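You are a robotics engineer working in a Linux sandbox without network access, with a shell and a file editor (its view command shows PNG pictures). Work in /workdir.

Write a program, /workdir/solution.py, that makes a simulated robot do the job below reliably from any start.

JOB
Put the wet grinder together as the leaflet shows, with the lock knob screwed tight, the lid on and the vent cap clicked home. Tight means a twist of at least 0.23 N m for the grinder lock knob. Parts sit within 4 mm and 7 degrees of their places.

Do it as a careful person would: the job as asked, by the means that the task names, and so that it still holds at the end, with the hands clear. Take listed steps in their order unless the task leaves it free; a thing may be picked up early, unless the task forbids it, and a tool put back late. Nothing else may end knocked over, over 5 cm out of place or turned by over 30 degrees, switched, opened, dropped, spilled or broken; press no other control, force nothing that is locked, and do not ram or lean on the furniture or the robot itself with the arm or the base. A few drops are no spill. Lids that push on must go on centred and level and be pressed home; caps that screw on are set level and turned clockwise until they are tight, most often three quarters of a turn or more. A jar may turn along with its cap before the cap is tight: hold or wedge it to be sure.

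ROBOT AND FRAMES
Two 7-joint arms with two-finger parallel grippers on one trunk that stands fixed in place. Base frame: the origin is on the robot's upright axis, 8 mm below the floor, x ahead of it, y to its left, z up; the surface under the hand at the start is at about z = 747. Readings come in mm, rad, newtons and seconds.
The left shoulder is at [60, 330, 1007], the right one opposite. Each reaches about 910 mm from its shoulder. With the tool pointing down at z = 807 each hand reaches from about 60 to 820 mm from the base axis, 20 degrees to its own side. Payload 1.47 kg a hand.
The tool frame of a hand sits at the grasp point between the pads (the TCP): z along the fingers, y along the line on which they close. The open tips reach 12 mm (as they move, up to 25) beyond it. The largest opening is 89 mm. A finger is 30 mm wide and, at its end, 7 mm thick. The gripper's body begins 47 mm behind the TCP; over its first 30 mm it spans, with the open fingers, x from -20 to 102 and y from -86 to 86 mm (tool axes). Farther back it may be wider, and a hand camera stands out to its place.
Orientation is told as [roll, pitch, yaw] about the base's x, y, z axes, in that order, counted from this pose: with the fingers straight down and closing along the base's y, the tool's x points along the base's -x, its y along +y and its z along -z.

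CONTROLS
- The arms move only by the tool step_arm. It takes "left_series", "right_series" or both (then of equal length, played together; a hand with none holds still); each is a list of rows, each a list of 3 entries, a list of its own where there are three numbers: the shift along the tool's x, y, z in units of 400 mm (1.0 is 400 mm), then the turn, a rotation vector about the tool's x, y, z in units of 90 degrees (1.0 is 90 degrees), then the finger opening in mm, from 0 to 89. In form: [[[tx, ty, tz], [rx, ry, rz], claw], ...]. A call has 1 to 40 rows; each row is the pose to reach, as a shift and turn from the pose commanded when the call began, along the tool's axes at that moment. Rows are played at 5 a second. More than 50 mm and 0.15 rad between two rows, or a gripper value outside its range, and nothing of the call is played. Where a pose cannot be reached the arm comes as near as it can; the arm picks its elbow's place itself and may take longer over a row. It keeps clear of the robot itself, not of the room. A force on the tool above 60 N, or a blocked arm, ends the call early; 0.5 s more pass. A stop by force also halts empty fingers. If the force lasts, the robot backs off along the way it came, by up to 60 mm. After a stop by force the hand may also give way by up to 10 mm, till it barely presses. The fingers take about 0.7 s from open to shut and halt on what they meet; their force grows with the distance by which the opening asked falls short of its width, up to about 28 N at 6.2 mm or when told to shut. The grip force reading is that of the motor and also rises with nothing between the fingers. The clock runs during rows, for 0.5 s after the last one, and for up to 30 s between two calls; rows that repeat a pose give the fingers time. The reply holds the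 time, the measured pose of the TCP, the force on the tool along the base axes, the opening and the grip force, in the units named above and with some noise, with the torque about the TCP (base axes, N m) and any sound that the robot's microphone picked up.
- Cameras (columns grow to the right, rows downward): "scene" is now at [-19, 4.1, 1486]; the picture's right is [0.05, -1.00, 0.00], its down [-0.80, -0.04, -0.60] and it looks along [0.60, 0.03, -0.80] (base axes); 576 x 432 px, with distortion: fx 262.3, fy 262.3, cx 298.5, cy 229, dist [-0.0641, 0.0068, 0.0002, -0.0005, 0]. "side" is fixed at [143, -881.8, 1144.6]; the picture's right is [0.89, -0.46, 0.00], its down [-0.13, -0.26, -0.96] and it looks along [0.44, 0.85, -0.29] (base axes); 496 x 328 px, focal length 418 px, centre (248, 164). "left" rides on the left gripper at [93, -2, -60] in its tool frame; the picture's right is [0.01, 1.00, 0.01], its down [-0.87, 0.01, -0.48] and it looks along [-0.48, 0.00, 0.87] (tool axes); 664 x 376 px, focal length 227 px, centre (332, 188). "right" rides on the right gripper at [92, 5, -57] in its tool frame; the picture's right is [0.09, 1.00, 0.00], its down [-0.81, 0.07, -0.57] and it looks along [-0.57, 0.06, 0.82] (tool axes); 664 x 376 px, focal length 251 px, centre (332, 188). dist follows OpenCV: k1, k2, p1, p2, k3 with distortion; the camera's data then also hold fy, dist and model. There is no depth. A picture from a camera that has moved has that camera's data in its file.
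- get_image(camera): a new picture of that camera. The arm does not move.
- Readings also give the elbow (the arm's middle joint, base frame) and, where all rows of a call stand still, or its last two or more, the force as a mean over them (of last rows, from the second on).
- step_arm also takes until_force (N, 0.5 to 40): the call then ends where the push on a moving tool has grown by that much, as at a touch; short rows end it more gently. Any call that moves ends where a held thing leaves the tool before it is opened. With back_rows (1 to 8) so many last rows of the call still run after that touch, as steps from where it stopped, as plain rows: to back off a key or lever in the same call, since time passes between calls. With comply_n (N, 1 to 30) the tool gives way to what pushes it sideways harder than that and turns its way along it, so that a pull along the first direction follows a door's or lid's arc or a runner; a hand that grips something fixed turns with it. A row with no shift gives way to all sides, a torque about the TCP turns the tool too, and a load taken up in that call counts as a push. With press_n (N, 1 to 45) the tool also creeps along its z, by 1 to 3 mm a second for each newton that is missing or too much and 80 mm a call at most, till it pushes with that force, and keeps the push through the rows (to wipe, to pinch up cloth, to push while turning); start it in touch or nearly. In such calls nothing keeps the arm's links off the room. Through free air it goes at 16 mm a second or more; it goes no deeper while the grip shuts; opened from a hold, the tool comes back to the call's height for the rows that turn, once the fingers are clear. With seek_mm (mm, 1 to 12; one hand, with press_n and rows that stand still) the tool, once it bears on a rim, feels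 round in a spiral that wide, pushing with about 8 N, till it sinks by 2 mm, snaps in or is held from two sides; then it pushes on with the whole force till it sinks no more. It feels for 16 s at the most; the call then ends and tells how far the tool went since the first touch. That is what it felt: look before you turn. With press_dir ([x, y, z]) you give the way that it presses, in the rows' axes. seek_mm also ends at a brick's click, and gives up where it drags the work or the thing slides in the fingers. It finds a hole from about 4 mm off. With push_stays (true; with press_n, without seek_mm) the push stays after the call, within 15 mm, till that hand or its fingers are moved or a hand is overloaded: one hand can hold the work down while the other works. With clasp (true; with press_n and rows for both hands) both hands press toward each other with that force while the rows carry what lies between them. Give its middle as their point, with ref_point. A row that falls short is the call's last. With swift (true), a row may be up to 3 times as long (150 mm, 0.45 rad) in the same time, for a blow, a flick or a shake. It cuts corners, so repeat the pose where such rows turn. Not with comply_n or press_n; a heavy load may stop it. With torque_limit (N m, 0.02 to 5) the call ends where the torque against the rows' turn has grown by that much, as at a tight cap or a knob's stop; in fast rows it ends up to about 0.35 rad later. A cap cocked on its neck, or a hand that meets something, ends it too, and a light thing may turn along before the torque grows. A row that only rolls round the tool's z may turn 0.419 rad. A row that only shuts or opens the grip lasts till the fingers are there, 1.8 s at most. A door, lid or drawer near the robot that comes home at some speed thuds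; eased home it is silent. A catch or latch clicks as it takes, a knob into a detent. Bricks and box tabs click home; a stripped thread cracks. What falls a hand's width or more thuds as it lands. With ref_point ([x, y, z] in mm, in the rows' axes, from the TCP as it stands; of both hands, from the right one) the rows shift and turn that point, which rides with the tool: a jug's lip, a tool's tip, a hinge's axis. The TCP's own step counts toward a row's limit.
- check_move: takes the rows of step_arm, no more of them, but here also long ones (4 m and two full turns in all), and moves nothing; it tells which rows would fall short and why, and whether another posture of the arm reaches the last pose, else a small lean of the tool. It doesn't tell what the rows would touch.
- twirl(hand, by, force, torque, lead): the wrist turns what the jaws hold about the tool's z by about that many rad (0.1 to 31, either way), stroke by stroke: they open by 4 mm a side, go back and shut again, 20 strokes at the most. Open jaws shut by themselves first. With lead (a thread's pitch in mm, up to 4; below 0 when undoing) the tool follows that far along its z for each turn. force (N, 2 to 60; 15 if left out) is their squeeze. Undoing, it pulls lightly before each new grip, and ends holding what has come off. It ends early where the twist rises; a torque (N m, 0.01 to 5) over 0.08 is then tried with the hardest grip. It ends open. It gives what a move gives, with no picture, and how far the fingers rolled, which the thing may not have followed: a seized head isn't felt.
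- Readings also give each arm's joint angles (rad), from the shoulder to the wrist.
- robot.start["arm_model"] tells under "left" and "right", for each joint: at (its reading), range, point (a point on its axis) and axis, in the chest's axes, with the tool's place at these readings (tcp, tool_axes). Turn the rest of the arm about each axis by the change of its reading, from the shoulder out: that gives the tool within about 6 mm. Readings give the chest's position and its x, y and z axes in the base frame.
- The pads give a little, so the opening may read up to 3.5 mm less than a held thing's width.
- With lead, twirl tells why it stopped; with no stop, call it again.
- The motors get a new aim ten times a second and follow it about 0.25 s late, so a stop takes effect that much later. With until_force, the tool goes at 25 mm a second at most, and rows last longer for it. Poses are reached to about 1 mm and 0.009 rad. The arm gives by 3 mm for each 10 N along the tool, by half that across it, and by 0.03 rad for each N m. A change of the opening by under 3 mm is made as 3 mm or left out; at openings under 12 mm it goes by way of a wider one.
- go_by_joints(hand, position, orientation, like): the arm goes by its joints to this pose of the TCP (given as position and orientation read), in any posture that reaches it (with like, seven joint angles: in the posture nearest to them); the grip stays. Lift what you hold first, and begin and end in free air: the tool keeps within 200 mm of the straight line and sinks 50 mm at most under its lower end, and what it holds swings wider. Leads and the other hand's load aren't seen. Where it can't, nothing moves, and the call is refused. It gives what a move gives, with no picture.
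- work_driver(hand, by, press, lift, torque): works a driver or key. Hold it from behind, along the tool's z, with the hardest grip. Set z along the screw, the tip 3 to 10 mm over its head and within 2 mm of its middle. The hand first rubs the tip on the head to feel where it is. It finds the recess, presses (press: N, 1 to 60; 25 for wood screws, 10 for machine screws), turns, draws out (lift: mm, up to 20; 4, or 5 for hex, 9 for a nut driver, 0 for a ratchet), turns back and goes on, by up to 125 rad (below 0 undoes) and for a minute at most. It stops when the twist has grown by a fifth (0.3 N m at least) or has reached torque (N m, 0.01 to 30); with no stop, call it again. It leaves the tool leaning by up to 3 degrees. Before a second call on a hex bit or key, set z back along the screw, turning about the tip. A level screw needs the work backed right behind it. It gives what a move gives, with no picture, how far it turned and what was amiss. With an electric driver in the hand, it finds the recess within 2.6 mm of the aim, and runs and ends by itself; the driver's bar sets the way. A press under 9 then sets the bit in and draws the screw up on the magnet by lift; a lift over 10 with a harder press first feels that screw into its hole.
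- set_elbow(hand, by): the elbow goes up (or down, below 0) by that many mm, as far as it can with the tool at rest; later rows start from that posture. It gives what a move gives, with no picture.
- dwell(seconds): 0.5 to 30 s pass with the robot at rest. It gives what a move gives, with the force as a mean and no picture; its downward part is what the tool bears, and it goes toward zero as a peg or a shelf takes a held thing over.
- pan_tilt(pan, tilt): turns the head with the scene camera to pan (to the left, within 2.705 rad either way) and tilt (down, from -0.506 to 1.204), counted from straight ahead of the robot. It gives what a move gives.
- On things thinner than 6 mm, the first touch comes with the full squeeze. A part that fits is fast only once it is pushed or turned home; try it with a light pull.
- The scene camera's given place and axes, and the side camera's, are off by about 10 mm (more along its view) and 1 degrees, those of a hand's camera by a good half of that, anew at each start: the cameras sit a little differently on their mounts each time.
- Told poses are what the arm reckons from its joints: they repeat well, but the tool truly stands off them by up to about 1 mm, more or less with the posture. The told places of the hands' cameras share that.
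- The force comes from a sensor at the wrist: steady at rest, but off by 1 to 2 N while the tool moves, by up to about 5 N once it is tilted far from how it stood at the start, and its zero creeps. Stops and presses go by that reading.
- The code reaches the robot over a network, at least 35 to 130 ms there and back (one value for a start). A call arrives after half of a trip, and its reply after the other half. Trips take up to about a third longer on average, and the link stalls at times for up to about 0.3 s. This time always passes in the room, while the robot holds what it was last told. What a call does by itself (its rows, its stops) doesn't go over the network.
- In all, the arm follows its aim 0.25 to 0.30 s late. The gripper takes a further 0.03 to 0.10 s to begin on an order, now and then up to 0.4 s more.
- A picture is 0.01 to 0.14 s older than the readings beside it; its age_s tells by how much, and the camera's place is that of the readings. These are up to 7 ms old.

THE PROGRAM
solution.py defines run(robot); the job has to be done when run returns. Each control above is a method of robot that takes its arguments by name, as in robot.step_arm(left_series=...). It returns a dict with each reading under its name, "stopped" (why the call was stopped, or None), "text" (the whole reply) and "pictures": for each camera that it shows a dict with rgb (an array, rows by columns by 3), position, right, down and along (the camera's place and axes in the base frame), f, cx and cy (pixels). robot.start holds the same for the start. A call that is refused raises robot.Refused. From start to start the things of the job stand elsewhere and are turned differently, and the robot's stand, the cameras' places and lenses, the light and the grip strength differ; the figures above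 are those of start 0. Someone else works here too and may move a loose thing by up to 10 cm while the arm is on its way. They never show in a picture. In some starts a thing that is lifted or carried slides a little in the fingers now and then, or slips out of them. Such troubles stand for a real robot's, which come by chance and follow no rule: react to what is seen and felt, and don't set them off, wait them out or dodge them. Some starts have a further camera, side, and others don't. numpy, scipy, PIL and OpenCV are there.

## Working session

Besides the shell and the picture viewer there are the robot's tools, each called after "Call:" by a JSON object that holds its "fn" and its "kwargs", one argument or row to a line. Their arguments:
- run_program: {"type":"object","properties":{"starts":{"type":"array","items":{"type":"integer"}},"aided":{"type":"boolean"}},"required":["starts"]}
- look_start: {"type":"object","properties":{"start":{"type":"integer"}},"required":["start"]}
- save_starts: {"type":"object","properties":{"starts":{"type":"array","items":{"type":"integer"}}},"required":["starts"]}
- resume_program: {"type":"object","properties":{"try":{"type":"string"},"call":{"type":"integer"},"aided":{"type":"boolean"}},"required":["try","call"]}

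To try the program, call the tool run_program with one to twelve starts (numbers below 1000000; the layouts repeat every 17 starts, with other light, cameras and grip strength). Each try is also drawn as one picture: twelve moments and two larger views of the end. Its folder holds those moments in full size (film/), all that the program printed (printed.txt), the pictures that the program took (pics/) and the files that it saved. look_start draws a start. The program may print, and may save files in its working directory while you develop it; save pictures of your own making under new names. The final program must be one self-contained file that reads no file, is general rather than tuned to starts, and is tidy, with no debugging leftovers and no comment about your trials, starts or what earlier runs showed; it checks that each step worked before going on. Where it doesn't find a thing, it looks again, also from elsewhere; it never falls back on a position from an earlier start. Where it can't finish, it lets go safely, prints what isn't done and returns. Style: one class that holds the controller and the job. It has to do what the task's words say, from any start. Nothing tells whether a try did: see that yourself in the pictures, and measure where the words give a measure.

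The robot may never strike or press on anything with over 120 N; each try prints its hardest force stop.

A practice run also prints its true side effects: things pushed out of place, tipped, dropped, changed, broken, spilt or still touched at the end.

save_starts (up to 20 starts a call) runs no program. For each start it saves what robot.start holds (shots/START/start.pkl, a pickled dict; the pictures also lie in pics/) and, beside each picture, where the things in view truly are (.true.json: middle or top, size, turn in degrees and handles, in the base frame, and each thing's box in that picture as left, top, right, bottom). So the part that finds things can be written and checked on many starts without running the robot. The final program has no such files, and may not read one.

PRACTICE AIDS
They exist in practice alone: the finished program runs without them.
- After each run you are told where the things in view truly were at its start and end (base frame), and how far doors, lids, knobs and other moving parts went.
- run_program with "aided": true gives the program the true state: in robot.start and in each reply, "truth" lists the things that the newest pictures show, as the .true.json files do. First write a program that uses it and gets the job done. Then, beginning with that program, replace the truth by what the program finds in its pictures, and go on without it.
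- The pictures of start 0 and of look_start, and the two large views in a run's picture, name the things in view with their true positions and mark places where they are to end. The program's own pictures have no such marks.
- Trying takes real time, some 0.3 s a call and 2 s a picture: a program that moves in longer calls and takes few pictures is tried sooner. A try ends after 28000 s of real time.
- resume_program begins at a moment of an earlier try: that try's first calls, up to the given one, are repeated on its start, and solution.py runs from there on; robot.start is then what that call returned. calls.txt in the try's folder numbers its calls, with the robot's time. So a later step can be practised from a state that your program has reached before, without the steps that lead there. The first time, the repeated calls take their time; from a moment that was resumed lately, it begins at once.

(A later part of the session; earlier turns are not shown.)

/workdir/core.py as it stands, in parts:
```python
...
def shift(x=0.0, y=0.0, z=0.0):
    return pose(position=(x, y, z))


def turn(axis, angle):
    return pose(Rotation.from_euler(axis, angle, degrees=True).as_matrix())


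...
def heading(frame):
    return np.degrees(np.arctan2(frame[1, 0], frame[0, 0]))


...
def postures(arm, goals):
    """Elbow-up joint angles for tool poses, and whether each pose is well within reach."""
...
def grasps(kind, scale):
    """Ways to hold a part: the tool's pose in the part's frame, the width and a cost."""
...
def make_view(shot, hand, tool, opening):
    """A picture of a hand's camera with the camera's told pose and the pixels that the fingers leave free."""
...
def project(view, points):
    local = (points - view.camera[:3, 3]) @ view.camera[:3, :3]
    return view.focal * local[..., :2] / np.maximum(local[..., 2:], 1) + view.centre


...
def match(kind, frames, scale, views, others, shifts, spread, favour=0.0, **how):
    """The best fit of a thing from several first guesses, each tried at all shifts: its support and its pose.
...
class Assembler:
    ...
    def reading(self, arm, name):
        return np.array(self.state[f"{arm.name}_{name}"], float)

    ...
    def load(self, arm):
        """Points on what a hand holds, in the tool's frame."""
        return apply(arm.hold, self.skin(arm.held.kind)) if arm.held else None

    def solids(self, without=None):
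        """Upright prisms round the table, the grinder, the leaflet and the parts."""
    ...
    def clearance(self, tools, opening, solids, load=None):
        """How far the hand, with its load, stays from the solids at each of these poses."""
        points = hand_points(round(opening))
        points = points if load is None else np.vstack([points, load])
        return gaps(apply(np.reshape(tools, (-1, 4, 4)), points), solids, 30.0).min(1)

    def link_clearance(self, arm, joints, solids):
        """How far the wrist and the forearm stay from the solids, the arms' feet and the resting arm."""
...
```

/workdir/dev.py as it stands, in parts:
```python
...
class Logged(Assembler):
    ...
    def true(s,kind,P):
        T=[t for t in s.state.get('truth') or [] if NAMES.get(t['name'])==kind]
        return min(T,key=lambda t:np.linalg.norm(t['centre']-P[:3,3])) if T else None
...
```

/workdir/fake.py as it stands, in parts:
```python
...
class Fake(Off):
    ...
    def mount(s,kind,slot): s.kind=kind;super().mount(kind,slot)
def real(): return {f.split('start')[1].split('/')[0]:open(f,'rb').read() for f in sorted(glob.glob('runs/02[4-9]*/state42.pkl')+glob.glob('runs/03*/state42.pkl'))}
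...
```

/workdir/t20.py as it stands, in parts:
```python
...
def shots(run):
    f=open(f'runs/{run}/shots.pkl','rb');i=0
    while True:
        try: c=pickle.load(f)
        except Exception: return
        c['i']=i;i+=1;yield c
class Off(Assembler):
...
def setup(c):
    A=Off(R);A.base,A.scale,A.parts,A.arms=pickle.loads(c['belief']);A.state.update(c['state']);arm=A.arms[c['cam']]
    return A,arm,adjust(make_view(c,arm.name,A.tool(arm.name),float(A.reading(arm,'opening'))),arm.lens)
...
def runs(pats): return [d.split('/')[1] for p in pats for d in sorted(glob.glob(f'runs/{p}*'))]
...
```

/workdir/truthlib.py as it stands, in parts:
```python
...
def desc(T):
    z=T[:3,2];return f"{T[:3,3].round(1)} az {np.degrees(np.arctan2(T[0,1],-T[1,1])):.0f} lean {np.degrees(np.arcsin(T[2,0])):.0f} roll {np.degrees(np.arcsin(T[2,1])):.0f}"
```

```bash
cd /workdir && cat t20.py | head -30; grep -h REFUSED runs/02*/log.txt | cut -c1-420 | head -8
```

```text
# offline: in-hand fits on saved shots.  usage: t20.py kind-regex runs...
import sys,re,glob,pickle
from truthlib import *
class R: start=pickle.load(open('shots/0/start.pkl','rb'))
def shots(run):
    f=open(f'runs/{run}/shots.pkl','rb');i=0
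    while True:
        try: c=pickle.load(f)
        except Exception: return
        c['i']=i;i+=1;yield c
class Off(Assembler):
    def trace(s,what,kind,score=0,P=None,Q=None): s.last=(score,P,Q)
    def note(s,*a): pass
def setup(c):
    A=Off(R);A.base,A.scale,A.parts,A.arms=pickle.loads(c['belief']);A.state.update(c['state']);arm=A.arms[c['cam']]
    return A,arm,adjust(make_view(c,arm.name,A.tool(arm.name),float(A.reading(arm,'opening'))),arm.lens)
def true(c,kind,P):
    T=[t for t in c['truth'] or [] if NAMES.get(t['name'])==kind]
    return min(T,key=lambda t:np.linalg.norm(t['centre']-P[:3,3])) if T else None
def runs(pats): return [d.split('/')[1] for p in pats for d in sorted(glob.glob(f'runs/{p}*'))]
if __name__=='__main__':
  for run in runs(sys.argv[2:]):
    for c in shots(run):
        if 'belief' not in c or not re.search(sys.argv[1],c['tag']) or not pickle.loads(c['belief'])[3][c['cam']].held: continue
        A,arm,v=setup(c);B=v.tool@arm.hold;A.sight_held(arm,v);P=v.tool@arm.hold;t=true(c,arm.held.kind,P)
        ax=turn("z", heading(v.tool @ turn("z", 90)) - 90)[:3,:3]
        if t: print(run,c['i'],arm.held.kind,round(A.last[0],2),'before',((B[:3,3]-t['centre'])@ax).round(1),'after',((P[:3,3]-t['centre'])@ax).round(1),'tilt',round(angle_between(P[:3,2],UP),1),t['tilt'])
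REFUSED the robot refused a move (it found no way there; nothing moved) {'hand': 'left', 'position': [571.7462877360493, 41.503863431770334, 1032.7356506166964], 'orientation': [-1.7318413370048802e-10, 1.047197551123387, 2.7086139458902956], 'like': [0.6242961524378182, 0.025030682356218026, 0.04585284710134865, 2.378433004359599, 0.6189849896549497, -0.35928399160125624, -0.4689358500464696]}
REFUSED the robot refused a move (it found no way there; nothing moved) {'hand': 'left', 'position': [571.792925885163, 41.76546811870118, 1032.7356506174965], 'orientation': [-9.082556928774466e-11, 1.047197551122549, 2.7098468461381318], 'like': [0.6250888194209384, 0.025134172862437132, 0.04592089144019436, 2.3778956857556977, 0.6242553348252223, -0.35975673398842306, -0.47291685360023056]}
REFUSED the robot refused a move (it found no way there; nothing moved) {'hand': 'left', 'position': [571.779417192434, 41.95626084529802, 1032.7356506182437], 'orientation': [1.255795467614007e-11, 1.0471975511239964, 2.7108796296225104], 'like': [0.6258906549842903, 0.025166701290771087, 0.04606377776418452, 2.3774678551037214, 0.6291997099198102, -0.36022165565149633, -0.4766415742660844]}
REFUSED the robot refused a move (it found no way there; nothing moved) {'hand': 'left', 'position': [571.84078288319, 41.89748595091041, 1032.7356506194417], 'orientation': [9.661382804893037e-11, 1.0471975511126237, 2.7110350291295955], 'like': [0.6264673927039084, 0.02550078038339522, 0.04579706162225589, 2.3769564877171687, 0.6304997908427802, -0.3602671281471739, -0.4776696781679263]}
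REFUSED the robot refused a move (it found no way there; nothing moved) {'hand': 'left', 'position': [571.9047287328855, 41.91927932112154, 1032.735650620399], 'orientation': [1.6587775597542986e-10, 1.0471975511098721, 2.711128746722223], 'like': [0.6265191942519983, 0.025639151570753676, 0.04565882184397662, 2.376781112153322, 0.6305758325257703, -0.36024132312320284, -0.47774728953880835]}
REFUSED the robot refused a move (it found no way there; nothing moved) {'hand': 'left', 'position': [571.922351604216, 41.99778859106844, 1032.7356506214658], 'orientation': [2.6652235973756433e-10, 1.0471975511026845, 2.711450709831143], 'like': [0.6266692860504478, 0.02565750927893531, 0.04568001391472798, 2.3766610190976674, 0.6318120841092013, -0.36035637280177374, -0.47867988896423697]}
REFUSED the robot refused a move (it found no way there; nothing moved) {'hand': 'left', 'position': [571.8394139357291, 41.88234714720745, 1032.7356506216745], 'orientation': [3.5756952954102417e-10, 1.0471975511131228, 2.711388134120243], 'like': [0.6271558732629692, 0.025692614175946357, 0.04571487814330623, 2.3765263770026888, 0.6329703919083304, -0.3604603375691445, -0.4795572319953384]}
REFUSED the robot refused a move (it found no way there; nothing moved) {'hand': 'left', 'position': [571.8902290455359, 41.918506693644886, 1032.7356506230012], 'orientation': [4.3324699383617826e-10, 1.0471975510997407, 2.711468403088312], 'like': [0.6271094063799433, 0.0257647129951927, 0.045632888327962556, 2.376445228055637, 0.6328805277249042, -0.3604342938701548, -0.4795001421667402]}
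```

```bash
cd /workdir && cat > t26.py <<'E'
from fake import *
for n in ('14','3'):
    A=Fake(real()[n]);A.kind='seal'
    tr=A.travel
    def travel(a,g):
        j=A.reading(a,'joint angles');so=A.solids()
        print(n,a.name,desc(a.aim),'->',desc(g),j.round(2),A.link_clearance(a,j[None],so).round(),postures(a,a.aim)[0].round(2),postures(a,g)[0].round(2),postures(a,g)[1],A.link_clearance(a,postures(a,g)[0],so).round())
        tr(a,g)
    A.travel=travel
    try: A.mount('seal',0)
    except Setback as e: print(e)
a=A.arms['left'];print(a.limits,a.points.round(),a.at)
E
OMP_NUM_THREADS=1 python t26.py 2>&1 | cut -c1-330 | head -40
```

```text
14 left [ 330.  500. 1090.] az 30 lean 20 roll 0 -> [299.  263.8 838. ] az -120 lean 52 roll 0 [-0.49 -0.84 -0.06  2.48 -0.04  1.16  0.  ] [30.] [[-0.49 -0.84 -0.06  2.48 -0.04  1.16  0.  ]] [[-0.25  0.02 -0.02  2.58  0.61  1.33 -2.76]] [ True] [30.]
14 left [299.  263.8 842. ] az -120 lean 52 roll 0 -> [ 582.9   49.1 1063. ] az 80 lean 52 roll -0 [-0.25  0.01 -0.02  2.58  0.61  1.34 -2.75] [30.] [[-0.24  0.01 -0.02  2.58  0.61  1.34 -2.75]] [[ 0.89  1.08 -0.4   0.4  -0.53  2.11  1.82]] [False] [30.]
Trying again: the left hand has no free way.
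14 left [299.  263.8 842. ] az -120 lean 52 roll 0 -> [299.  263.8 833. ] az -120 lean 52 roll 0 [-0.25  0.01 -0.02  2.58  0.61  1.34 -2.75] [30.] [[-0.24  0.01 -0.02  2.58  0.61  1.34 -2.75]] [[-0.25  0.03 -0.02  2.58  0.61  1.32 -2.77]] [ True] [30.]
14 left [299.  263.8 820. ] az -120 lean 52 roll 0 -> [255.9 327.  984.5] az -63 lean 27 roll 0 [-0.24  0.07 -0.02  2.59  0.62  1.28 -2.79] [30.] [[-0.25  0.07 -0.01  2.58  0.62  1.28 -2.79]] [[-0.25 -1.22 -0.22  2.87  0.26  1.42 -1.47]] [ True] [30.]
14 left [255.9 327.  984.5] az -63 lean 27 roll 0 -> [162.1 187.1 944. ] az 27 lean 47 roll 0 [-0.25 -1.22 -0.22  2.87  0.26  1.42 -1.47] [30.] [[-0.25 -1.22 -0.22  2.87  0.26  1.42 -1.47]] [[ 1.49 -0.83  0.33  2.88 -0.43  1.55  2.24]] [ True] [30.]
14 left [162.1 187.1 944. ] az 27 lean 47 roll 0 -> [ 274.5  259.8 1038.2] az -18 lean 12 roll 0 [ 1.49 -0.83  0.33  2.88 -0.43  1.55  2.24] [30.] [[ 1.49 -0.83  0.33  2.88 -0.43  1.55  2.24]] [[ 0.27 -1.12  0.03  2.68  0.03  1.38 -0.04]] [ True] [30.]
Trying again: no hold takes the seal to its place.
14 left [ 274.5  259.8 1038.2] az -18 lean 12 roll 0 -> [255.9 327.  984.5] az -63 lean 27 roll 0 [ 0.27 -1.12  0.03  2.68  0.03  1.38 -0.04] [30.] [[ 0.27 -1.12  0.03  2.68  0.03  1.38 -0.04]] [[-0.25 -1.22 -0.22  2.87  0.26  1.42 -1.47]] [ True] [30.]
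14 left [255.9 327.  984.5] az -63 lean 27 roll 0 -> [162.1 187.1 944. ] az 27 lean 47 roll 0 [-0.25 -1.22 -0.22  2.87  0.26  1.42 -1.47] [30.] [[-0.25 -1.22 -0.22  2.87  0.26  1.42 -1.47]] [[ 1.49 -0.83  0.33  2.88 -0.43  1.55  2.24]] [ True] [30.]
14 left [162.1 187.1 944. ] az 27 lean 47 roll 0 -> [ 274.5  259.8 1038.2] az -18 lean 12 roll 0 [ 1.49 -0.83  0.33  2.88 -0.43  1.55  2.24] [30.] [[ 1.49 -0.83  0.33  2.88 -0.43  1.55  2.24]] [[ 0.27 -1.12  0.03  2.68  0.03  1.38 -0.04]] [ True] [30.]
Trying again: no hold takes the seal to its place.
stop
3 left [ 330.  500. 1090.] az 30 lean 20 roll 0 -> [420.3 174.9 820.7] az -74 lean 55 roll 0 [-0.49 -0.84 -0.06  2.48 -0.04  1.16  0.  ] [30.] [[-0.49 -0.84 -0.06  2.48 -0.04  1.16  0.  ]] [[ 0.02  0.05  0.01  2.67  1.57  0.89 -2.62]] [ True] [30.]
3 left [420.3 174.9 824.7] az -74 lean 55 roll 0 -> [ 628.8    4.8 1038. ] az 58 lean 55 roll -0 [ 0.02  0.03  0.01  2.67  1.56  0.89 -2.6 ] [30.] [[ 0.02  0.03  0.01  2.67  1.56  0.89 -2.6 ]] [[ 0.9   0.86 -0.16  0.83 -0.81  1.69  1.8 ]] [ True] [30.]
3 left [ 647.1   34.7 1012.5] az 58 lean 55 roll -0 -> [558.4  91.3 878.5] az -26 lean 52 roll 0 [ 0.86  0.8  -0.16  1.01 -0.82  1.58  1.85] [30.] [[ 0.85  0.8  -0.15  1.   -0.83  1.58  1.86]] [[ 0.42  0.29  0.03  2.55  0.01 -0.6  -0.02]] [ True] [30.]
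3 left [558.4  91.3 878.5] az -26 lean 52 roll 0 -> [ 658.    59.9 1006.9] az -107 lean 60 roll 0 [-0.11  0.24  0.53  2.18 -2.89  0.16  2.78] [30.] [[ 0.42  0.29  0.03  2.55  0.01 -0.6  -0.02]] [[-0.01  0.76  0.19  1.13  0.9   1.51 -1.9 ]] [ True] [30.]
Trying again: the left hand can't follow its way.
3 left [558.4  91.3 987.9] az -26 lean 52 roll 0 -> [558.4  91.3 878.5] az -26 lean 52 roll 0 [ 0.09  0.04  0.25  2.07 -2.58 -0.15  2.51] [30.] [[ 0.4  -0.04  0.04  2.52 -0.02 -0.24  0.02]] [[ 0.42  0.29  0.03  2.55  0.01 -0.6  -0.02]] [ True] [30.]
3 left [558.4  91.3 878.5] az -26 lean 52 roll 0 -> [ 658.    59.9 1006.9] az -107 lean 60 roll 0 [-0.1   0.24  0.52  2.18 -2.9   0.16  2.78] [30.] [[ 0.42  0.29  0.03  2.55  0.01 -0.6  -0.02]] [[-0.01  0.76  0.19  1.13  0.9   1.51 -1.9 ]] [ True] [30.]
Trying again: the left hand can't follow its way.
stop
[[-3.05  3.05]
 [-2.02  2.06]
 [-3.05  3.05]
 [-0.05  3.16]
 [-3.05  3.05]
 [-1.66  3.11]
 [-3.05  3.05]] [[  60.  330. 1007.]
 [  60.  330. 1007.]
 [   4.  400. 1286.]
 [  44.  369. 1302.]
 [ 318.  153. 1337.]
 [ 318.  153. 1337.]
 [ 377.  106. 1240.]] [ 0.89 -0.31 -0.23  2.   -0.07  1.45 -2.46]
```

```bash
cd /workdir && for f in runs/02*/log.txt runs/01[5-9]*/log.txt; do n=$(grep -c REFUSED $f); [ $n -gt 0 ] && echo $f $n && python - $f <<'E'
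import sys,re,numpy as np
L=open(sys.argv[1]).read().split('\n');seen=set()
for i,l in enumerate(L):
    if l.startswith('REFUSED'):
        d=eval(l[l.index('{'):]);k=tuple(np.round(np.array(d['position'])/20))
        if k in seen: continue
        seen.add(k);p=[x for x in L[:i] if re.match(r'\d+ \S+ \w+ '+d['hand'][0],x)][-1]
        print('  from',p[:70],'| to',np.round(d['position']),np.round(d['like'],2),l[33:70]);print('     next',L[i+1][:200])
E
done
```

```text
runs/021_start4/log.txt 10
  from 54 105.8 go_by l [ 450.   239.5 1031.9] az -15 lean 30 roll 0 F [0.2,  | to [ 572.   42. 1033.] [ 0.62  0.03  0.05  2.38  0.62 -0.36 -0.47] (it found no way there; nothing moved
     next ## 55 SETBACK the robot refused a move (it found no way there; nothing moved)
runs/022_start4/log.txt 4
runs/023_start0/log.txt 1
  from 261 421.3 go_by l [442.6 286.1 867.7] az -122 lean 40 roll 0 F [-0.1,  | to [ 620.    7. 1051.] [ 0.61  0.19 -0.01  1.81 -0.64  0.64  1.01] (it found no way there; nothing moved
     next 263 425.7 step_ l [ 619.8    6.3 1051.4] az -1 lean 40 roll 0 F [0.2, -0.2, 0.1] [0.03, 0.04, 0.02] o 40.5 23.7   
runs/024_start0/log.txt 1
  from 340 498.9 go_by l [443.1 286.8 869.6] az -119 lean 40 roll 0 F [0.7, - | to [ 620.    7. 1053.] [ 0.61  0.19 -0.01  1.8  -0.64  0.64  1.01] (it found no way there; nothing moved
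     next 342 503.3 step_ l [ 619.4    6.5 1052.6] az -1 lean 40 roll -0 F [0.5, -0.4, -0.8] [0.05, -0.01, 0.03] o 40.5 24.4   
runs/025_start1/log.txt 2
  from 54 105.2 step_ r [458.9  40.7 928.3] az 180 lean 28 roll -2 F [-0.9, 0 | to [ 710.    8. 1053.] [ 0.83  0.72 -0.17  1.12 -0.99  1.17  1.65] (it found no way there; nothing moved
     next 56 106.5 step_ r [488.   36.7 942.8] az -163 lean 30 roll -6 F [-0.8, 0.7, 0.0] [-0.09, -0.1, 0.07] o 31.6 26.0   {'right hand out of reach, approached as far as the arm can': 'row 3 (row 3: the arm i
  from 85 151.7 step_ l [458.2  32.6 866. ] az 153 lean 32 roll 13 F [0.7, 0. | to [ 707.  -42. 1053.] [ 0.85  0.71 -0.17  1.13 -1.    1.09  1.61] (it found no way there; nothing moved
     next 87 153.5 step_ l [512.7  16.9 907.3] az 125 lean 38 roll 16 F [0.3, -0.7, -0.6] [0.13, 0.02, -0.01] o 31.6 25.5   {'left hand out of reach, approached as far as the arm can': 'row 5 (row 5: joint 7 at
runs/025_start3/log.txt 1
  from 55 107.6 step_ l [420.6 174.4 976. ] az -73 lean 55 roll 0 F [-0.5, 0. | to [ 629.    5. 1038.] [ 0.9   0.86 -0.16  0.83 -0.81  1.69  1.8 ] (it found no way there; nothing moved
     next 57 113.2 step_ l [ 629.1    5.2 1037.7] az 58 lean 55 roll 0 F [0.1, 0.5, 0.2] [-0.08, 0.02, -0.02] o 31.3 26.3   
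runs/025_start7/log.txt 1
  from 102 176.5 step_ l [488.6 276.8 934.2] az 128 lean 49 roll -11 F [-1.2, | to [ 617.  -79. 1058.] [ 0.22  0.6   0.2   1.28  0.99  1.23 -1.73] (it found no way there; nothing moved
     next 104 178.1 step_ l [513.4 204.5 959.1] az 155 lean 53 roll -11 F [-1.8, -0.7, 0.4] [0.03, -0.21, -0.13] o 48.0 22.7   {'left hand out of reach, approached as far as the arm can': 'row 4 (row 4: the armTraceback (most recent call last):
  File "<stdin>", line 7, in <module>
IndexError: list index out of range
```

```bash
cd /workdir && cat > t26.py <<'E'
from fake import *
c=[c for c in shots('025_start3')][-1];print(c['tag'],c['cam'],c['state']['left_joint angles'],c['state']['left_position'],c['state']['right_position'])
print(sorted(glob.glob('runs/025_start3/state*')))
A,arm,v=setup(c);j=A.reading(arm,'joint angles');print(A.link_clearance(arm,j[None],A.solids()),postures(arm,arm.aim))
E
OMP_NUM_THREADS=1 python t26.py 2>&1 | cut -c1-330 | head; sed -n '/^5[0-9] /,$p' runs/025_start3/log.txt | cut -c1-150 | tail -22; tail -3 runs/025_start3/calls.txt | cut -c1-400
```

```text
seal left [-1.834, -1.377, 1.398, 0.86, 0.585, 1.614, 1.29] [628.8, 4.8, 1037.8] [330.2, -499.9, 1089.8]
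['runs/025_start3/state42.pkl', 'runs/025_start3/state76.pkl']
[30.] (array([[ 0.9 ,  0.86, -0.16,  0.83, -0.81,  1.69,  1.8 ]]), array([ True]))
60 115.7 step_ l [ 648.5   34.  1038.8] az 58 lean 55 roll 0 F [-0.1, 0.0, 0.2] [-0.03, 0.0, -0.01] o 31.3 25.8   
61 117.1 step_ l [ 648.6   35.  1008.9] az 58 lean 55 roll 0 F [0.0, 0.2, 0.2] [-0.05, 0.01, -0.01] o 31.3 26.1   
## 61 seal hover [  0.    0.  240.2] err [ 0.7  0.3 -0. ] tilt 0 yaw 146.0
62 118.3 step_ l [648.5  34.9 994.8] az 58 lean 55 roll 0 F [0.1, 0.3, 0.4] [-0.07, 0.04, 0.0] o 31.3 25.4 {'until_force': 3}  
63 120.0 step_ l [648.5  34.7 988.3] az 58 lean 55 roll 0 F [0.1, 0.2, 0.3] [-0.06, 0.03, 0.0] o 31.3 25.9 {'until_force': 3}  
64 122.6 step_ l [649.   34.9 938.8] az 58 lean 55 roll 0 F [0.1, 0.2, 0.3] [-0.06, 0.02, 0.0] o 33.8 28.0 {'until_force': 3}  
65 124.2 step_ l [649.   34.8 934.2] az 58 lean 55 roll 0 F [0.5, -0.2, 2.7] [-0.06, 0.01, -0.02] o 33.8 27.5 {'until_force': 3}  
66 125.2 step_ l [649.   34.4 933. ] az 58 lean 55 roll 0 F [1.1, -0.2, -0.2] [-0.04, -0.02, -0.02] o 33.8 28.0 {'until_force': 3} stopped in row 2 (l
67 126.3 step_ l [649.1  34.4 933.1] az 59 lean 55 roll 0 F [-0.3, -1.1, 1.5] [-0.05, -0.01, -0.04] o 33.8 27.7   
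68 128.3 step_ l [648.7  34.  930.7] az 58 lean 55 roll 0 F [0.3, -0.1, 3.7] [0.03, -0.04, -0.02] o 33.8 28.5   
69 130.3 step_ l [648.9  34.3 925.5] az 59 lean 55 roll -0 F [0.6, 0.7, 4.7] [0.02, -0.01, -0.02] o 33.8 27.9   
70 132.4 step_ l [648.6  34.1 916.6] az 58 lean 55 roll 0 F [-0.2, 0.1, 4.8] [0.02, 0.0, -0.03] o 33.8 28.1   
71 134.4 step_ l [648.5  34.  904.1] az 59 lean 55 roll 0 F [0.4, -0.1, 3.4] [0.03, -0.01, -0.02] o 33.8 27.8   
72 136.4 step_ l [648.7  34.1 893.5] az 59 lean 55 roll -0 F [-0.6, -0.2, 4.7] [0.02, 0.0, -0.01] o 33.8 27.8   
73 137.4 step_ l [648.8  34.2 893.5] az 59 lean 55 roll -0 F [0.5, -0.2, -1.5] [-0.03, 0.0, 0.0] o 33.8 27.8   
## 73 seal lowered True 70.3/70 l  az 58 lean 55 roll 0 [  0.1  -0.6 126.3] err [-0.3  0.6 -0.4] tilt 0 yaw 146.0
74 138.9 step_ l [648.2  34.4 894.4] az 59 lean 55 roll -0 F [0.1, 0.0, 0.1] [-0.02, 0.01, 0.01] o 41.0 0.1   
75 140.3 step_ l [649.   34.2 914.3] az 59 lean 55 roll -0 F [0.3, 0.0, 0.0] [-0.01, 0.02, 0.03] o 41.0 0.0 {'until_force': 6}  
76 142.6 step_ l [ 648.9   34.7 1014.4] az 59 lean 55 roll -0 F [0.3, 0.2, 0.2] [-0.05, 0.03, 0.02] o 41.0 0.1   
## 76 SETBACK the seal is not to be seen
## 76 SETBACK the seal is not to be seen
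## 76 SETBACK the seal is not to be seen
73 138.9 s step_arm
74 140.3 s step_arm
75 142.6 s step_arm
```

```bash
cd /workdir && ls runs/025_start1/state* | tr '\n' ' '; cat > t25.py <<'E'
from fake import *
A=Off(R);A.base,A.scale,A.parts,A.arms=pickle.load(open('runs/025_start1/state286.pkl','rb'))
print(A.base[:3,3],A.scale,heading(A.base))
part=A.part('stone');so=A.solids(without=part)
for slot in(90,-90):
  seat=A.seat('stone',slot);print(seat[:3,3])
  for h in grasps('stone',A.scale):
    if h.lean in(0,10,20,30,40) and abs(h.cost-((h.lean-5)/15)**2-.1)<.01:
      for roll in(-24,-18,-12,-6,0,6,12,18,24):
        T=seat@turn('x',roll)@h.tool
        r=[[int(postures(a,shift(z=z)@T)[1][0]) for z in(0,24,93,123)] for a in A.arms.values()]
        c=A.clearance([shift(z=z)@T for z in(0,6,12,18,24)],h.width+6,so[2:]).round()
        if np.any(r) and c.max()>1: print(h.side,h.lean,roll,r,c)
E
OMP_NUM_THREADS=1 python t25.py; grep -h "stone" runs/02[45]*/log.txt | grep -E "lowered|pushed" | cut -c1-170; grep -h -B1 "stone hover" runs/024_start0/log.txt | cut -c1-150
```

```text
runs/025_start1/state155.pkl runs/025_start1/state187.pkl runs/025_start1/state219.pkl runs/025_start1/state250.pkl runs/025_start1/state286.pkl runs/025_start1/state297.pkl runs/025_start1/state306.pkl runs/025_start1/state41.pkl runs/025_start1/state56.pkl runs/025_start1/state87.pkl [750.52 -19.14 751.19] 1.044164885576787 -3.302173320612218
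[753.32  29.33 886.1 ]
180 20 12 [[0, 0, 0, 0], [1, 1, 0, 0]] [-0. -0. -0.  0.  2.]
180 20 18 [[0, 0, 0, 0], [1, 1, 1, 1]] [-2. -2. -0. -0.  3.]
180 20 24 [[1, 1, 0, 0], [1, 1, 1, 1]] [-2. -2. -1. -1.  3.]
[747.73 -67.62 886.1 ]
0 0 -6 [[0, 0, 0, 0], [1, 0, 0, 0]] [-1.  1.  1.  2.  5.]
0 10 -6 [[0, 0, 0, 0], [1, 1, 0, 0]] [-2. -2. -2. -1.  4.]
0 20 0 [[0, 0, 0, 0], [1, 1, 0, 0]] [-2. -2. -1.  0.  2.]
0 30 0 [[0, 0, 0, 0], [1, 1, 1, 0]] [-2. -2. -2. -1.  2.]
180 0 -6 [[0, 0, 0, 0], [1, 0, 0, 0]] [-2. -2. -2. -1.  4.]
180 10 -12 [[0, 0, 0, 0], [1, 1, 0, 0]] [-3. -0.  2.  2.  3.]
180 20 -24 [[1, 1, 1, 1], [1, 1, 1, 0]] [-2. -2. -1. -1.  3.]
180 20 -18 [[1, 1, 1, 0], [1, 1, 0, 0]] [-2. -2. -0. -0.  3.]
180 20 -12 [[1, 0, 0, 0], [0, 0, 0, 0]] [-0. -0. -0.  0.  2.]
## 417 stone lowered True 0.3/0 l  az -91 lean -0 roll 0 [  1.2  45.9 129.5] err [-0.4 -1.7  0.4] tilt 90 yaw 178.0
## 443 stone lowered True 0.6/0 r  az 88 lean -0 roll 0 [ -0.3 -44.5 129.8] err [1.1 1.3 0.7] tilt 90 yaw -2.0
## 332 stone lowered True 6.0/6 r  az 95 lean 10 roll 0 [ -0.   45.7 134.9] err [0.2 0.8 0.9] tilt 91 yaw -173.0
## 356 stone lowered True 6.7/0 r  az 95 lean -0 roll 0 [ -0.4 -46.  135.9] err [ 0.2  0.6 -2.1] tilt 90 yaw 5.0
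## 290 stone lowered True 0.1/0 l  az -87 lean -0 roll 0 [  0.1  45.7 129.3] err [ 0.4 -1.2 -1.1] tilt 90 yaw 3.0
## 316 stone lowered True 0.5/0 l  az 92 lean -0 roll -0 [  0.1 -45.9 129.7] err [-0.3  1.2 -0.6] tilt 90 yaw -177.0
## 302 stone lowered True 1.0/0 l  az -84 lean -0 roll -0 [ -0.6  45.9 130.1] err [ 0.4 -1.  -0.5] tilt 90 yaw -175.0
## 328 stone lowered True 1.0/0 l  az 92 lean -1 roll -0 [ -1.7 -45.  130.2] err [ 0.2  1.4 -0.5] tilt 89 yaw 180.0
## 253 stone lowered True 1.0/0 l  az -87 lean -0 roll 0 [  0.5  45.7 130.2] err [ 0.7 -1.3  1.4] tilt 90 yaw -176.0
## 279 stone lowered True 0.6/0 l  az 93 lean -0 roll 0 [ -0.1 -45.5 129.8] err [-0.6  1.5  1. ] tilt 90 yaw 33.0
## 330 stone lowered True 6.3/0 r  az -101 lean -0 roll -0 [  0.7  45.8 135.1] err [ 0.  -1.7 -0.5] tilt 90 yaw 169.0
## 343 stone pushed -1.2  [  0.5  46.6 128.1] err [-1.   1.2 -0.9] tilt 90 yaw 168.0
## 369 stone lowered True 0.3/0 r  az 76 lean -0 roll -0 [ -1.7 -46.5 129.4] err [0.9 1.5 0.6] tilt 90 yaw -14.0
413 600.7 step_ l [662.4  46.9 988. ] az -91 lean 0 roll 0 F [0.1, -0.6, -4.0] [0.07, 0.02, -0.02] o 61.2 24.4   
## 413 stone hover [  1.1  46.4 217.8] err [ 0.5 -1.3  0.6] tilt 90 yaw 179.0
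--
439 641.9 step_ r [659.8 -36.8 988.6] az 88 lean 0 roll 0 F [-0.4, 0.2, -3.7] [0.04, -0.06, -0.01] o 61.6 25.3   
## 439 stone hover [ -0.7 -45.6 218.4] err [0.7 2.2 1.2] tilt 90 yaw -2.0
```

```bash
cd /workdir && cat truthlib.py | head -40; python - <<'E'
import json,glob
for n in range(17):
    T={}
    for f in glob.glob(f'shots/{n}/pics/*.true.json'):
        d=json.load(open(f))
        for t in (d if isinstance(d,list) else d.get('things',d)):
            T[(t['name'],tuple(t['centre']))]=t
    print(n,len(T),[(t['name'].split()[-1][:6],t['tilt']) for t in T.values() if t.get('tilt') not in (0,90,None)],[([round(x) for x in t['centre'][:2]],t['yaw']) for t in T.values() if 'wiper' in t['name']])
E
grep -E "wiper" runs/025_start7/log.txt | cut -c1-170 | head -30
```

```text
import numpy as np
from core import *
np.set_printoptions(precision=2,suppress=True,linewidth=170)
NAMES={'blue shaft seal':'seal','black drive coupling':'coupling','steel grinder drum':'drum','red thrust bush':'bush','white stone holder':'holder','roller stone':'stone','blue batter wiper':'wiper','yellow keeper disc':'keeper','pressure spring':'spring','brass spring collar':'collar','grinder lock knob':'knob','clear grinder lid':'lid','white vent cap':'vent'}
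def true_base(T):
    s=np.mean([t['size'][0]/n for t in T for k,n in (('drum',176.3),('lid',182),('base',291),('board',749)) if t['name'].endswith(k)])
    for t in T:
        if t['name'].endswith('base'): return shift(*t['centre'][:2],t['centre'][2]-109.3*s)@turn('z',t['yaw']+90)@shift(0,46.9*s),s
    for t in T:
        if t['name'].endswith('board'): return shift(*t['centre'][:2],t['centre'][2]-.9*s)@turn('z',t['yaw']+90)@shift(80.2*s,37.5*s),s
    st=[t for t in T if t['name']=='roller stone'];c=np.mean([t['centre'] for t in st],0)
    yaw=np.mean([(t['yaw']+90)%180-90 for t in st])
    return shift(c[0],c[1],c[2]-31*s)@turn('z',yaw)@shift(159*s,-52.4*s),s
def true_pose(t,base,s):
    k=NAMES[t['name']]
    P=shift(*t['centre'])@turn('z',t['yaw']+{'stone':90,'wiper':180}.get(k,0))
    if k not in('stone','wiper') and t['tilt']>2:
        q=(inverse(base)@P)[:2,3]/s+(80.2,37.5);e=abs(q)-(196.5,374.5);i=np.argmax(e)
        out=base[:3,i]*np.sign(q[i])
        P[:3,:3]=Rotation.from_rotvec(np.cross(UP,out)*np.radians(t['tilt'])).as_matrix()@P[:3,:3]
    return k,P
def desc(T):
    z=T[:3,2];return f"{T[:3,3].round(1)} az {np.degrees(np.arctan2(T[0,1],-T[1,1])):.0f} lean {np.degrees(np.arcsin(T[2,0])):.0f} roll {np.degrees(np.arcsin(T[2,1])):.0f}"
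0 16 [('coupli', 23), ('wiper', 1), ('knob', 10)] [([508, -55], -178.0), ([505, -122], 179.0)]
1 16 [('seal', 33)] [([592, -119], 165.0), ([581, -159], 176.0)]
2 16 [('wiper', 1), ('lid', 6), ('knob', 10)] [([467, -22], -176.0), ([454, -49], -178.0)]
3 16 [('coupli', 17), ('bush', 17), ('wiper', 1)] [([499, -23], 174.0), ([497, -84], 178.0)]
4 16 [] [([462, -62], -165.0), ([473, -109], -167.0)]
5 16 [('wiper', 1)] [([554, -122], -166.0), ([561, -149], -170.0)]
6 16 [('bush', 17)] [([466, -34], -175.0), ([475, -83], -171.0)]
7 16 [('coupli', 16), ('wiper', 1), ('wiper', 1)] [([432, -182], 169.0), ([423, -216], 160.0)]
8 16 [('wiper', 1)] [([494, -20], 171.0), ([480, -82], 173.0)]
9 16 [('wiper', 1)] [([420, -12], -166.0), ([429, -82], 178.0)]
10 16 [('wiper', 1)] [([431, 39], -177.0), ([436, 2], -178.0)]
11 16 [('wiper', 1), ('disc', 21)] [([471, -2], 179.0), ([477, -70], -178.0)]
12 16 [('wiper', 1), ('wiper', 1)] [([433, -40], -174.0), ([438, -88], -174.0)]
13 15 [('collar', 41)] [([534, -55], -164.0), ([538, -87], -172.0)]
14 16 [('coupli', 17)] [([427, 16], -164.0), ([426, -73], -175.0)]
15 15 [('wiper', 1)] [([539, -83], 180.0), ([537, -143], 159.0)]
16 16 [('coupli', 22), ('wiper', 1)] [([484, -4], 179.0), ([484, -36], 175.0)]
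## 42 p11 find w0.52 next[] wiper 0.36 [-154.6 -117.9   31.5] t 0.0 err [ 1.  -0.2 -0.4] tilt 1 yaw -20.2 160.0
## 42 p11 find w0.36 next[(0.16, 0.36)] wiper 0.37 [-152.7  -84.6   31.5] t 0.0 err [ 0.8 -0.2 -0.4] tilt 1 yaw -11.6 169.0
== 372 wiper 0 sim 553.5 real 1054 calls 965
## 377 p43 sight wiper 0.31 [-153.3  -78.9   31.5] t 0.0 err [-0.1  3.3 -0.4] tilt 7 yaw -11.0 169.0
## 382 p44 sight wiper 0.3 [-153.3  -78.8   31.5] t 0.0 err [-0.1  3.4 -0.4] tilt 7 yaw -11.0 169.0
## 385 p45 sight wiper 0.3 [-153.3  -78.8   31.5] t 0.0 err [-0.1  3.4 -0.4] tilt 7 yaw -11.1 169.0
## 386 SETBACK the fingers met something at the wiper
## 397 p48 find w0.62 next[(0.62, 0.18)] wiper 0.34 [-153.   -77.2   31.5] t 0.0 err [ 1.1  4.3 -0.4] tilt 7 yaw -10.9 169.0
## 401 p49 sight wiper 0.3 [-156.3  -78.    31.5] t 0.0 err [-2.6  4.2 -0.4] tilt 7 yaw -11.1 169.0
## 406 p50 sight wiper 0.31 [-153.8  -78.2   31.5] t 0.0 err [ 0.1  3.5 -0.4] tilt 7 yaw -10.9 169.0
## 409 p51 sight wiper 0.3 [-153.9  -78.4   31.5] t 0.0 err [-0.2  3.3 -0.4] tilt 7 yaw -11.1 169.0
## 410 SETBACK the fingers met something at the wiper
## 421 p54 find w0.62 next[(0.62, 0.18)] wiper 0.34 [-152.7  -77.    31.5] t 0.0 err [ 1.3  4.3 -0.4] tilt 7 yaw -10.8 169.0
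## 425 p55 sight wiper 0.29 [-156.3  -77.9   31.5] t 0.0 err [-2.6  4.1 -0.4] tilt 7 yaw -11.0 169.0
## 430 p56 sight wiper 0.29 [-156.3  -78.    31.5] t 0.0 err [-2.6  3.9 -0.4] tilt 7 yaw -11.0 169.0
## 433 p57 sight wiper 0.29 [-157.4  -78.1   31.5] t 0.0 err [-3.7  4.1 -0.4] tilt 7 yaw -10.9 169.0
## 434 SETBACK the fingers met something at the wiper
```

```bash
cd /workdir && cat > t26.py <<'E'
from fake import *
for run in runs(['024','025']):
  last=None
  for c in shots(run):
    w=sorted((round(t['centre'][1]),t['tilt']) for t in c['truth'] if 'wiper' in t['name'] and t['centre'][2]<820)
    if len(w)==2 and w!=last: print(run,c['i'],c['tag'],c['cam'],w);last=w
    if run=='025_start7' and c['i']==44: cv2.imwrite('v/a.png',cv2.resize(c['rgb'][:,150:520,::-1],None,fx=2.2,fy=2.2,interpolation=cv2.INTER_CUBIC))
E
OMP_NUM_THREADS=1 python t26.py; grep -E "^(##|==)" runs/025_start7/log.txt | sed -n '17,60p' | cut -c1-140
```

```text
024_start0 0 survey left [(-122, 1), (-55, 0)]
024_start0 24 drum left [(-123, 1), (-55, 0)]
024_start0 29 drum left [(-123, 1), (-56, 0)]
024_start4 0 survey left [(-109, 0), (-62, 0)]
025_start1 0 survey left [(-159, 0), (-119, 0)]
025_start10 0 survey left [(2, 0), (39, 1)]
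025_start14 0 survey left [(-73, 0), (16, 0)]
025_start2 0 survey left [(-49, 0), (-22, 1)]
025_start3 0 survey left [(-84, 1), (-23, 0)]
025_start7 0 survey left [(-216, 1), (-182, 1)]
025_start7 15 seal left [(-216, 2), (-182, 1)]
025_start7 23 coupling left [(-215, 2), (-182, 1)]
025_start7 24 coupling left [(-214, 5), (-182, 1)]
025_start7 28 drum left [(-204, 30), (-179, 7)]
025_start7 40 stone right [(-203, 30), (-179, 7)]
## 46 p12 sight seal 0.6 [-137.1  288.8    5.6] t 0.0 err [-0.2 -0.5  0.4] tilt 0
## 49 p13 sight seal 0.55 [-136.9  288.9    5.6] t 0.0 err [ 0.  -0.3  0.4] tilt 0
## 54 seal lifted [-137.   288.7   57.1] err [-0.1  0.5  0.5] tilt 0 yaw 13.0
## 58 p14 held seal 0.32 [  0.5  32.9 267.9] t 0.3 moved [-0.1 -0.4 -0.7] err [-0.1 -0.7 -0.8] tilt 0
## 58 p14 base base 0.55 [ 0.  0. -0.] t 0.0
## 60 seal hover [ -0.2   0.4 240.4] err [-0.5 -0.1 -0.7] tilt 0 yaw 47.0
## 79 seal lowered True -1.9/0 l  az -101 lean 60 roll -0 [-0.6  1.1 55. ] err [ 0.3  0.8 -2.8] tilt 1 yaw 36.0
## 88 p15 base base 0.58 [-0.1 -0.4  0. ] t 0.0
## 88 p15 seated seal 0.44 [ 0.1  0.2 56.6] t 0.0 moved [ 0.1  0.2 -0.2] err [ 0.7 -0.8 -1.1] tilt 1
== 88 coupling 0 sim 158.4 real 310 calls 238
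## 93 p16 sight coupling 0.39 [-196.   357.6    2.7] t 14.9 err [ 0.1  0.3 -0.8] tilt 16
## 96 p17 sight coupling 0.35 [-196.   357.9    2.7] t 14.8 err [ 0.1  0.5 -0.7] tilt 16
## 101 coupling lifted [-196.1  358.2   54.1] err [ 0.1 -0.1 -0.7] tilt 16 yaw -65.0
## 104 SETBACK the left hand can't follow its way
## 120 p20 base base 0.61 [-0.   0.1  0. ] t 0.0
## 120 p20 find w0.77 next[(0.29, 0.12)] coupling 0.38 [-195.4  359.4   -2.8] t 0.0 err [ 1.   1.1 -6.5] tilt 16
## 124 p21 sight coupling 0.26 [-195.6  359.8   -2.8] t 0.0 err [ 0.9  1.6 -6.5] tilt 16
## 127 p22 sight coupling 0.21 [-195.5  360.    -2.8] t 0.0 err [ 1.   1.7 -6.5] tilt 16
## 132 coupling lifted [-196.2  359.7   48.1] err [ 1.2  1.6 -6. ] tilt 16 yaw -66.0
## 135 p23 held coupling 0.17 [-16.7  28.5 271.3] t 0.3 moved [ 0.  -0.1 -0.5] err [-0.9  2.1 -6.2] tilt 16
## 135 p23 base base 0.49 [ 0.5 -0.6 -0. ] t 0.0
## 137 coupling hover [ -0.1  -0.4 242.9] err [-1.3  2.  -6.1] tilt 16 yaw -11.0
## 160 coupling lowered True 47.3/48 l  az -71 lean 40 roll 0 [ -1.4   0.9 115.8] err [-0.4  0.6 -5.8] tilt 4 yaw -25.0
## 168 p24 base base 0.47 [-0.6  0.6  0. ] t 0.0
## 168 p24 seated coupling 0.34 [-0.1 -0.1 70.9] t 0.0 moved [-0.1 -0.1 -0.1] err [ 0.3  0.1 -1. ] tilt 0
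== 168 drum 0 sim 274.4 real 497 calls 419
## 173 p25 sight drum 0.4 [ 59.7 287.3  46.1] t 0.0 err [ 1.2 -0.8 -0.1] tilt 0
## 176 p26 sight drum 0.36 [ 59.2 287.6  46.1] t 0.0 err [ 0.7 -0.4 -0.1] tilt 0
## 181 drum lifted [ 59.  287.7  97.1] err [-0.5 -0.3  0.5] tilt 0 yaw 74.0
## 185 p27 held drum 0.34 [-22.3  22.3 309. ] t 0.3 moved [ 1.1 -1.7  0.6] err [ 1.  -1.2  2.3] tilt 0
## 187 drum hover [ -0.    0.4 279.8] err [ 1.5 -1.4  1.7] tilt 1 yaw 64.0
## 218 drum lowered True 3.7/0 l  az -56 lean 35 roll -0 [  0.4  -0.1 128.8] err [ 0.8 -1.   2.9] tilt 0 yaw 64.0
## 226 p28 base base 0.39 [ 0.9 -0.5  0. ] t 0.0
## 226 p28 seated drum 0.3 [ -0.   -0.  125.2] t 0.2 moved [-0.   0.  -0.1] err [ 1.2 -1.5 -0.9] tilt 0
== 226 bush 0 sim 348.4 real 660 calls 580
## 231 p29 sight bush 0.63 [-270.   286.6    5.7] t 0.0 err [-0.1 -0.3  0.4] tilt 0
## 234 p30 sight bush 0.57 [-270.2  286.6    5.7] t 0.0 err [-0.3 -0.3  0.4] tilt 0
## 239 bush lifted [-270.2  286.9   56.7] err [-0.3  0.1  0.1] tilt 0 yaw 124.0
## 242 p31 held bush 0.46 [-16.7  28.9 267.9] t 0.4 moved [-0.  -0.  -0.5] err [-0.1 -0.3 -0.8] tilt 0
## 242 p31 base base 0.53 [-0.2  0.8  0. ] t 0.0
## 244 bush hover [  0.2  -0.2 240. ] err [ 0.4 -0.8 -0.1] tilt 0 yaw -174.0
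## 249 bush lowered True 28.0/28 l  az -71 lean 40 roll -0 [ -0.3  -0.2 130.3] err [-0.1  0.3 -0.5] tilt 0 yaw -174.0
## 257 p32 base base 0.41 [-1.2  0.5  0. ] t 0.0
## 257 p32 seated bush 0.16 [  0.    0.  105.4] t 0.0 moved [0.  0.  1.5] err [-0.9  0.1  1.3] tilt 0
```

View /workdir/v/a.png

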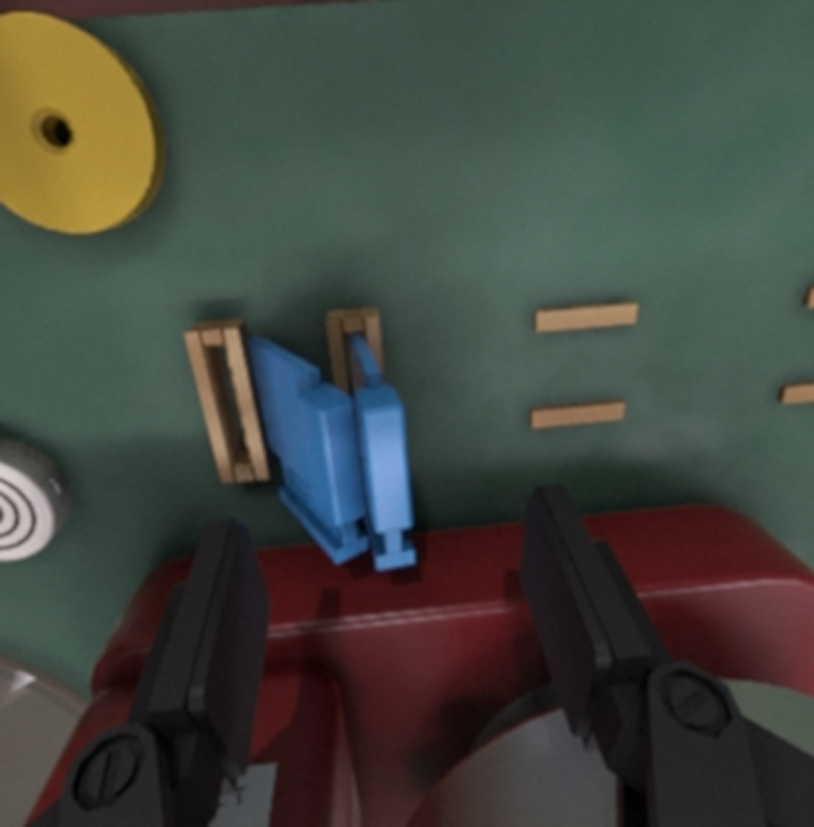

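```bash
cd /workdir && cat > t26.py <<'E'
from fake import *
out=[]
for run in ['025_start7','024_start0','025_start2','025_start14','025_start3','025_start1']:
  L=[]
  for c in shots(run):
    if c['i']>11: break
    w=[t['centre'] for t in c['truth'] if 'wiper' in t['name']]
    if len(w)<2: continue
    v=make_view(c,'',None,0);m=np.mean(w,0);p=project(v,m[None])[0];d=np.linalg.norm(m-v.camera[:3,3])
    if 60<p[0]<600 and 60<p[1]<310: L.append((d,cv2.resize(cv2.getRectSubPix(c['rgb'],(int(32000/d),)*2,tuple(map(float,p))),(300,300),interpolation=cv2.INTER_CUBIC)))
  L.sort(key=first);out.append(np.hstack([l[1] for l in L[:2]]))
cv2.imwrite('v/a.png',np.vstack([np.hstack(out[k:k+2]) for k in(0,2,4)])[...,::-1])
E
OMP_NUM_THREADS=1 python t26.py; grep -h "find.*wiper" runs/02[45]*/log.txt | grep " p1[12] " | cut -c1-150
```

```text
## 42 p11 find w0.37 next[(0.38, 0.37)] wiper 0.39 [-150.9  -64.3   31.5] t 0.0 err [ 0.2 -0.2  0.5] tilt 0 yaw 1.6 -178.0
## 42 p11 find w0.38 next[(0.16, 0.39)] wiper 0.37 [-152.8 -131.3   31.5] t 0.0 err [ 0.1 -0.2 -0.5] tilt 1 yaw -0.7 179.0
## 42 p11 find w0.31 next[(0.27, 0.37)] wiper 0.39 [-154.5 -114.5   31.5] t 0.0 err [ 0.2  1.  -1.8] tilt 0 yaw 13.8 -167.0
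## 42 p11 find w0.35 next[(0.13, 0.39)] wiper 0.38 [-161.5  -66.8   31.5] t 0.0 err [ 0.   1.  -1.8] tilt 0 yaw 15.7 -165.0
## 41 p11 find w0.37 next[(0.19, 0.37)] wiper 0.37 [-146.1 -103.9   31.5] t 0.0 err [0.6 0.6 0.1] tilt 0 yaw -14.9 165.0
## 41 p11 find w0.33 next[] wiper 0.38 [-154.3 -142.9   31.5] t 0.0 err [0.8 0.5 0.1] tilt 0 yaw -3.3 176.0
## 42 p11 find w0.50 next[(0.21, 0.33)] wiper 0.34 [-152.8  -84.8   31.5] t 0.0 err [ 0.1  0.2 -1.7] tilt 1 yaw 3.8 -177.0
## 42 p11 find w0.38 next[(0.21, 0.34)] wiper 0.33 [-149.8 -119.7   31.5] t 0.0 err [ 0.1  0.8 -0.7] tilt 0 yaw 3.0 -178.0
## 42 p11 find w0.35 next[(0.37, 0.33)] wiper 0.38 [-162.9  -61.1   31.5] t 0.0 err [ 0.1 -0.4 -0.6] tilt 0 yaw 16.3 -164.0
## 42 p11 find w0.37 next[(0.16, 0.38)] wiper 0.33 [-172.2 -145.7   31.5] t 0.0 err [-0.4 -0.4 -0.6] tilt 0 yaw 5.3 -175.0
## 42 p11 find w0.46 next[(0.18, 0.33)] wiper 0.34 [-152.7  -84.4   31.5] t 0.0 err [0.4 0.1 0.1] tilt 1 yaw 4.0 -176.0
## 42 p11 find w0.32 next[] wiper 0.35 [-167.9 -110.4   31.5] t 0.0 err [-0.1  0.3  1.1] tilt 0 yaw 2.0 -178.0
## 42 p11 find w0.35 next[(0.37, 0.33)] wiper 0.38 [-151.9  -71.6   31.5] t 0.0 err [-0.9  0.2 -0.4] tilt 0 yaw -5.5 174.0
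## 42 p11 find w0.37 next[(0.16, 0.38)] wiper 0.33 [-152.6 -131.9   31.5] t 0.0 err [-1.3  0.2 -1.4] tilt 1 yaw -1.0 178.0
## 42 p11 find w0.52 next[] wiper 0.36 [-154.6 -117.9   31.5] t 0.0 err [ 1.  -0.2 -0.4] tilt 1 yaw -20.2 160.0
## 42 p11 find w0.36 next[(0.16, 0.36)] wiper 0.37 [-152.7  -84.6   31.5] t 0.0 err [ 0.8 -0.2 -0.4] tilt 1 yaw -11.6 169.0
```

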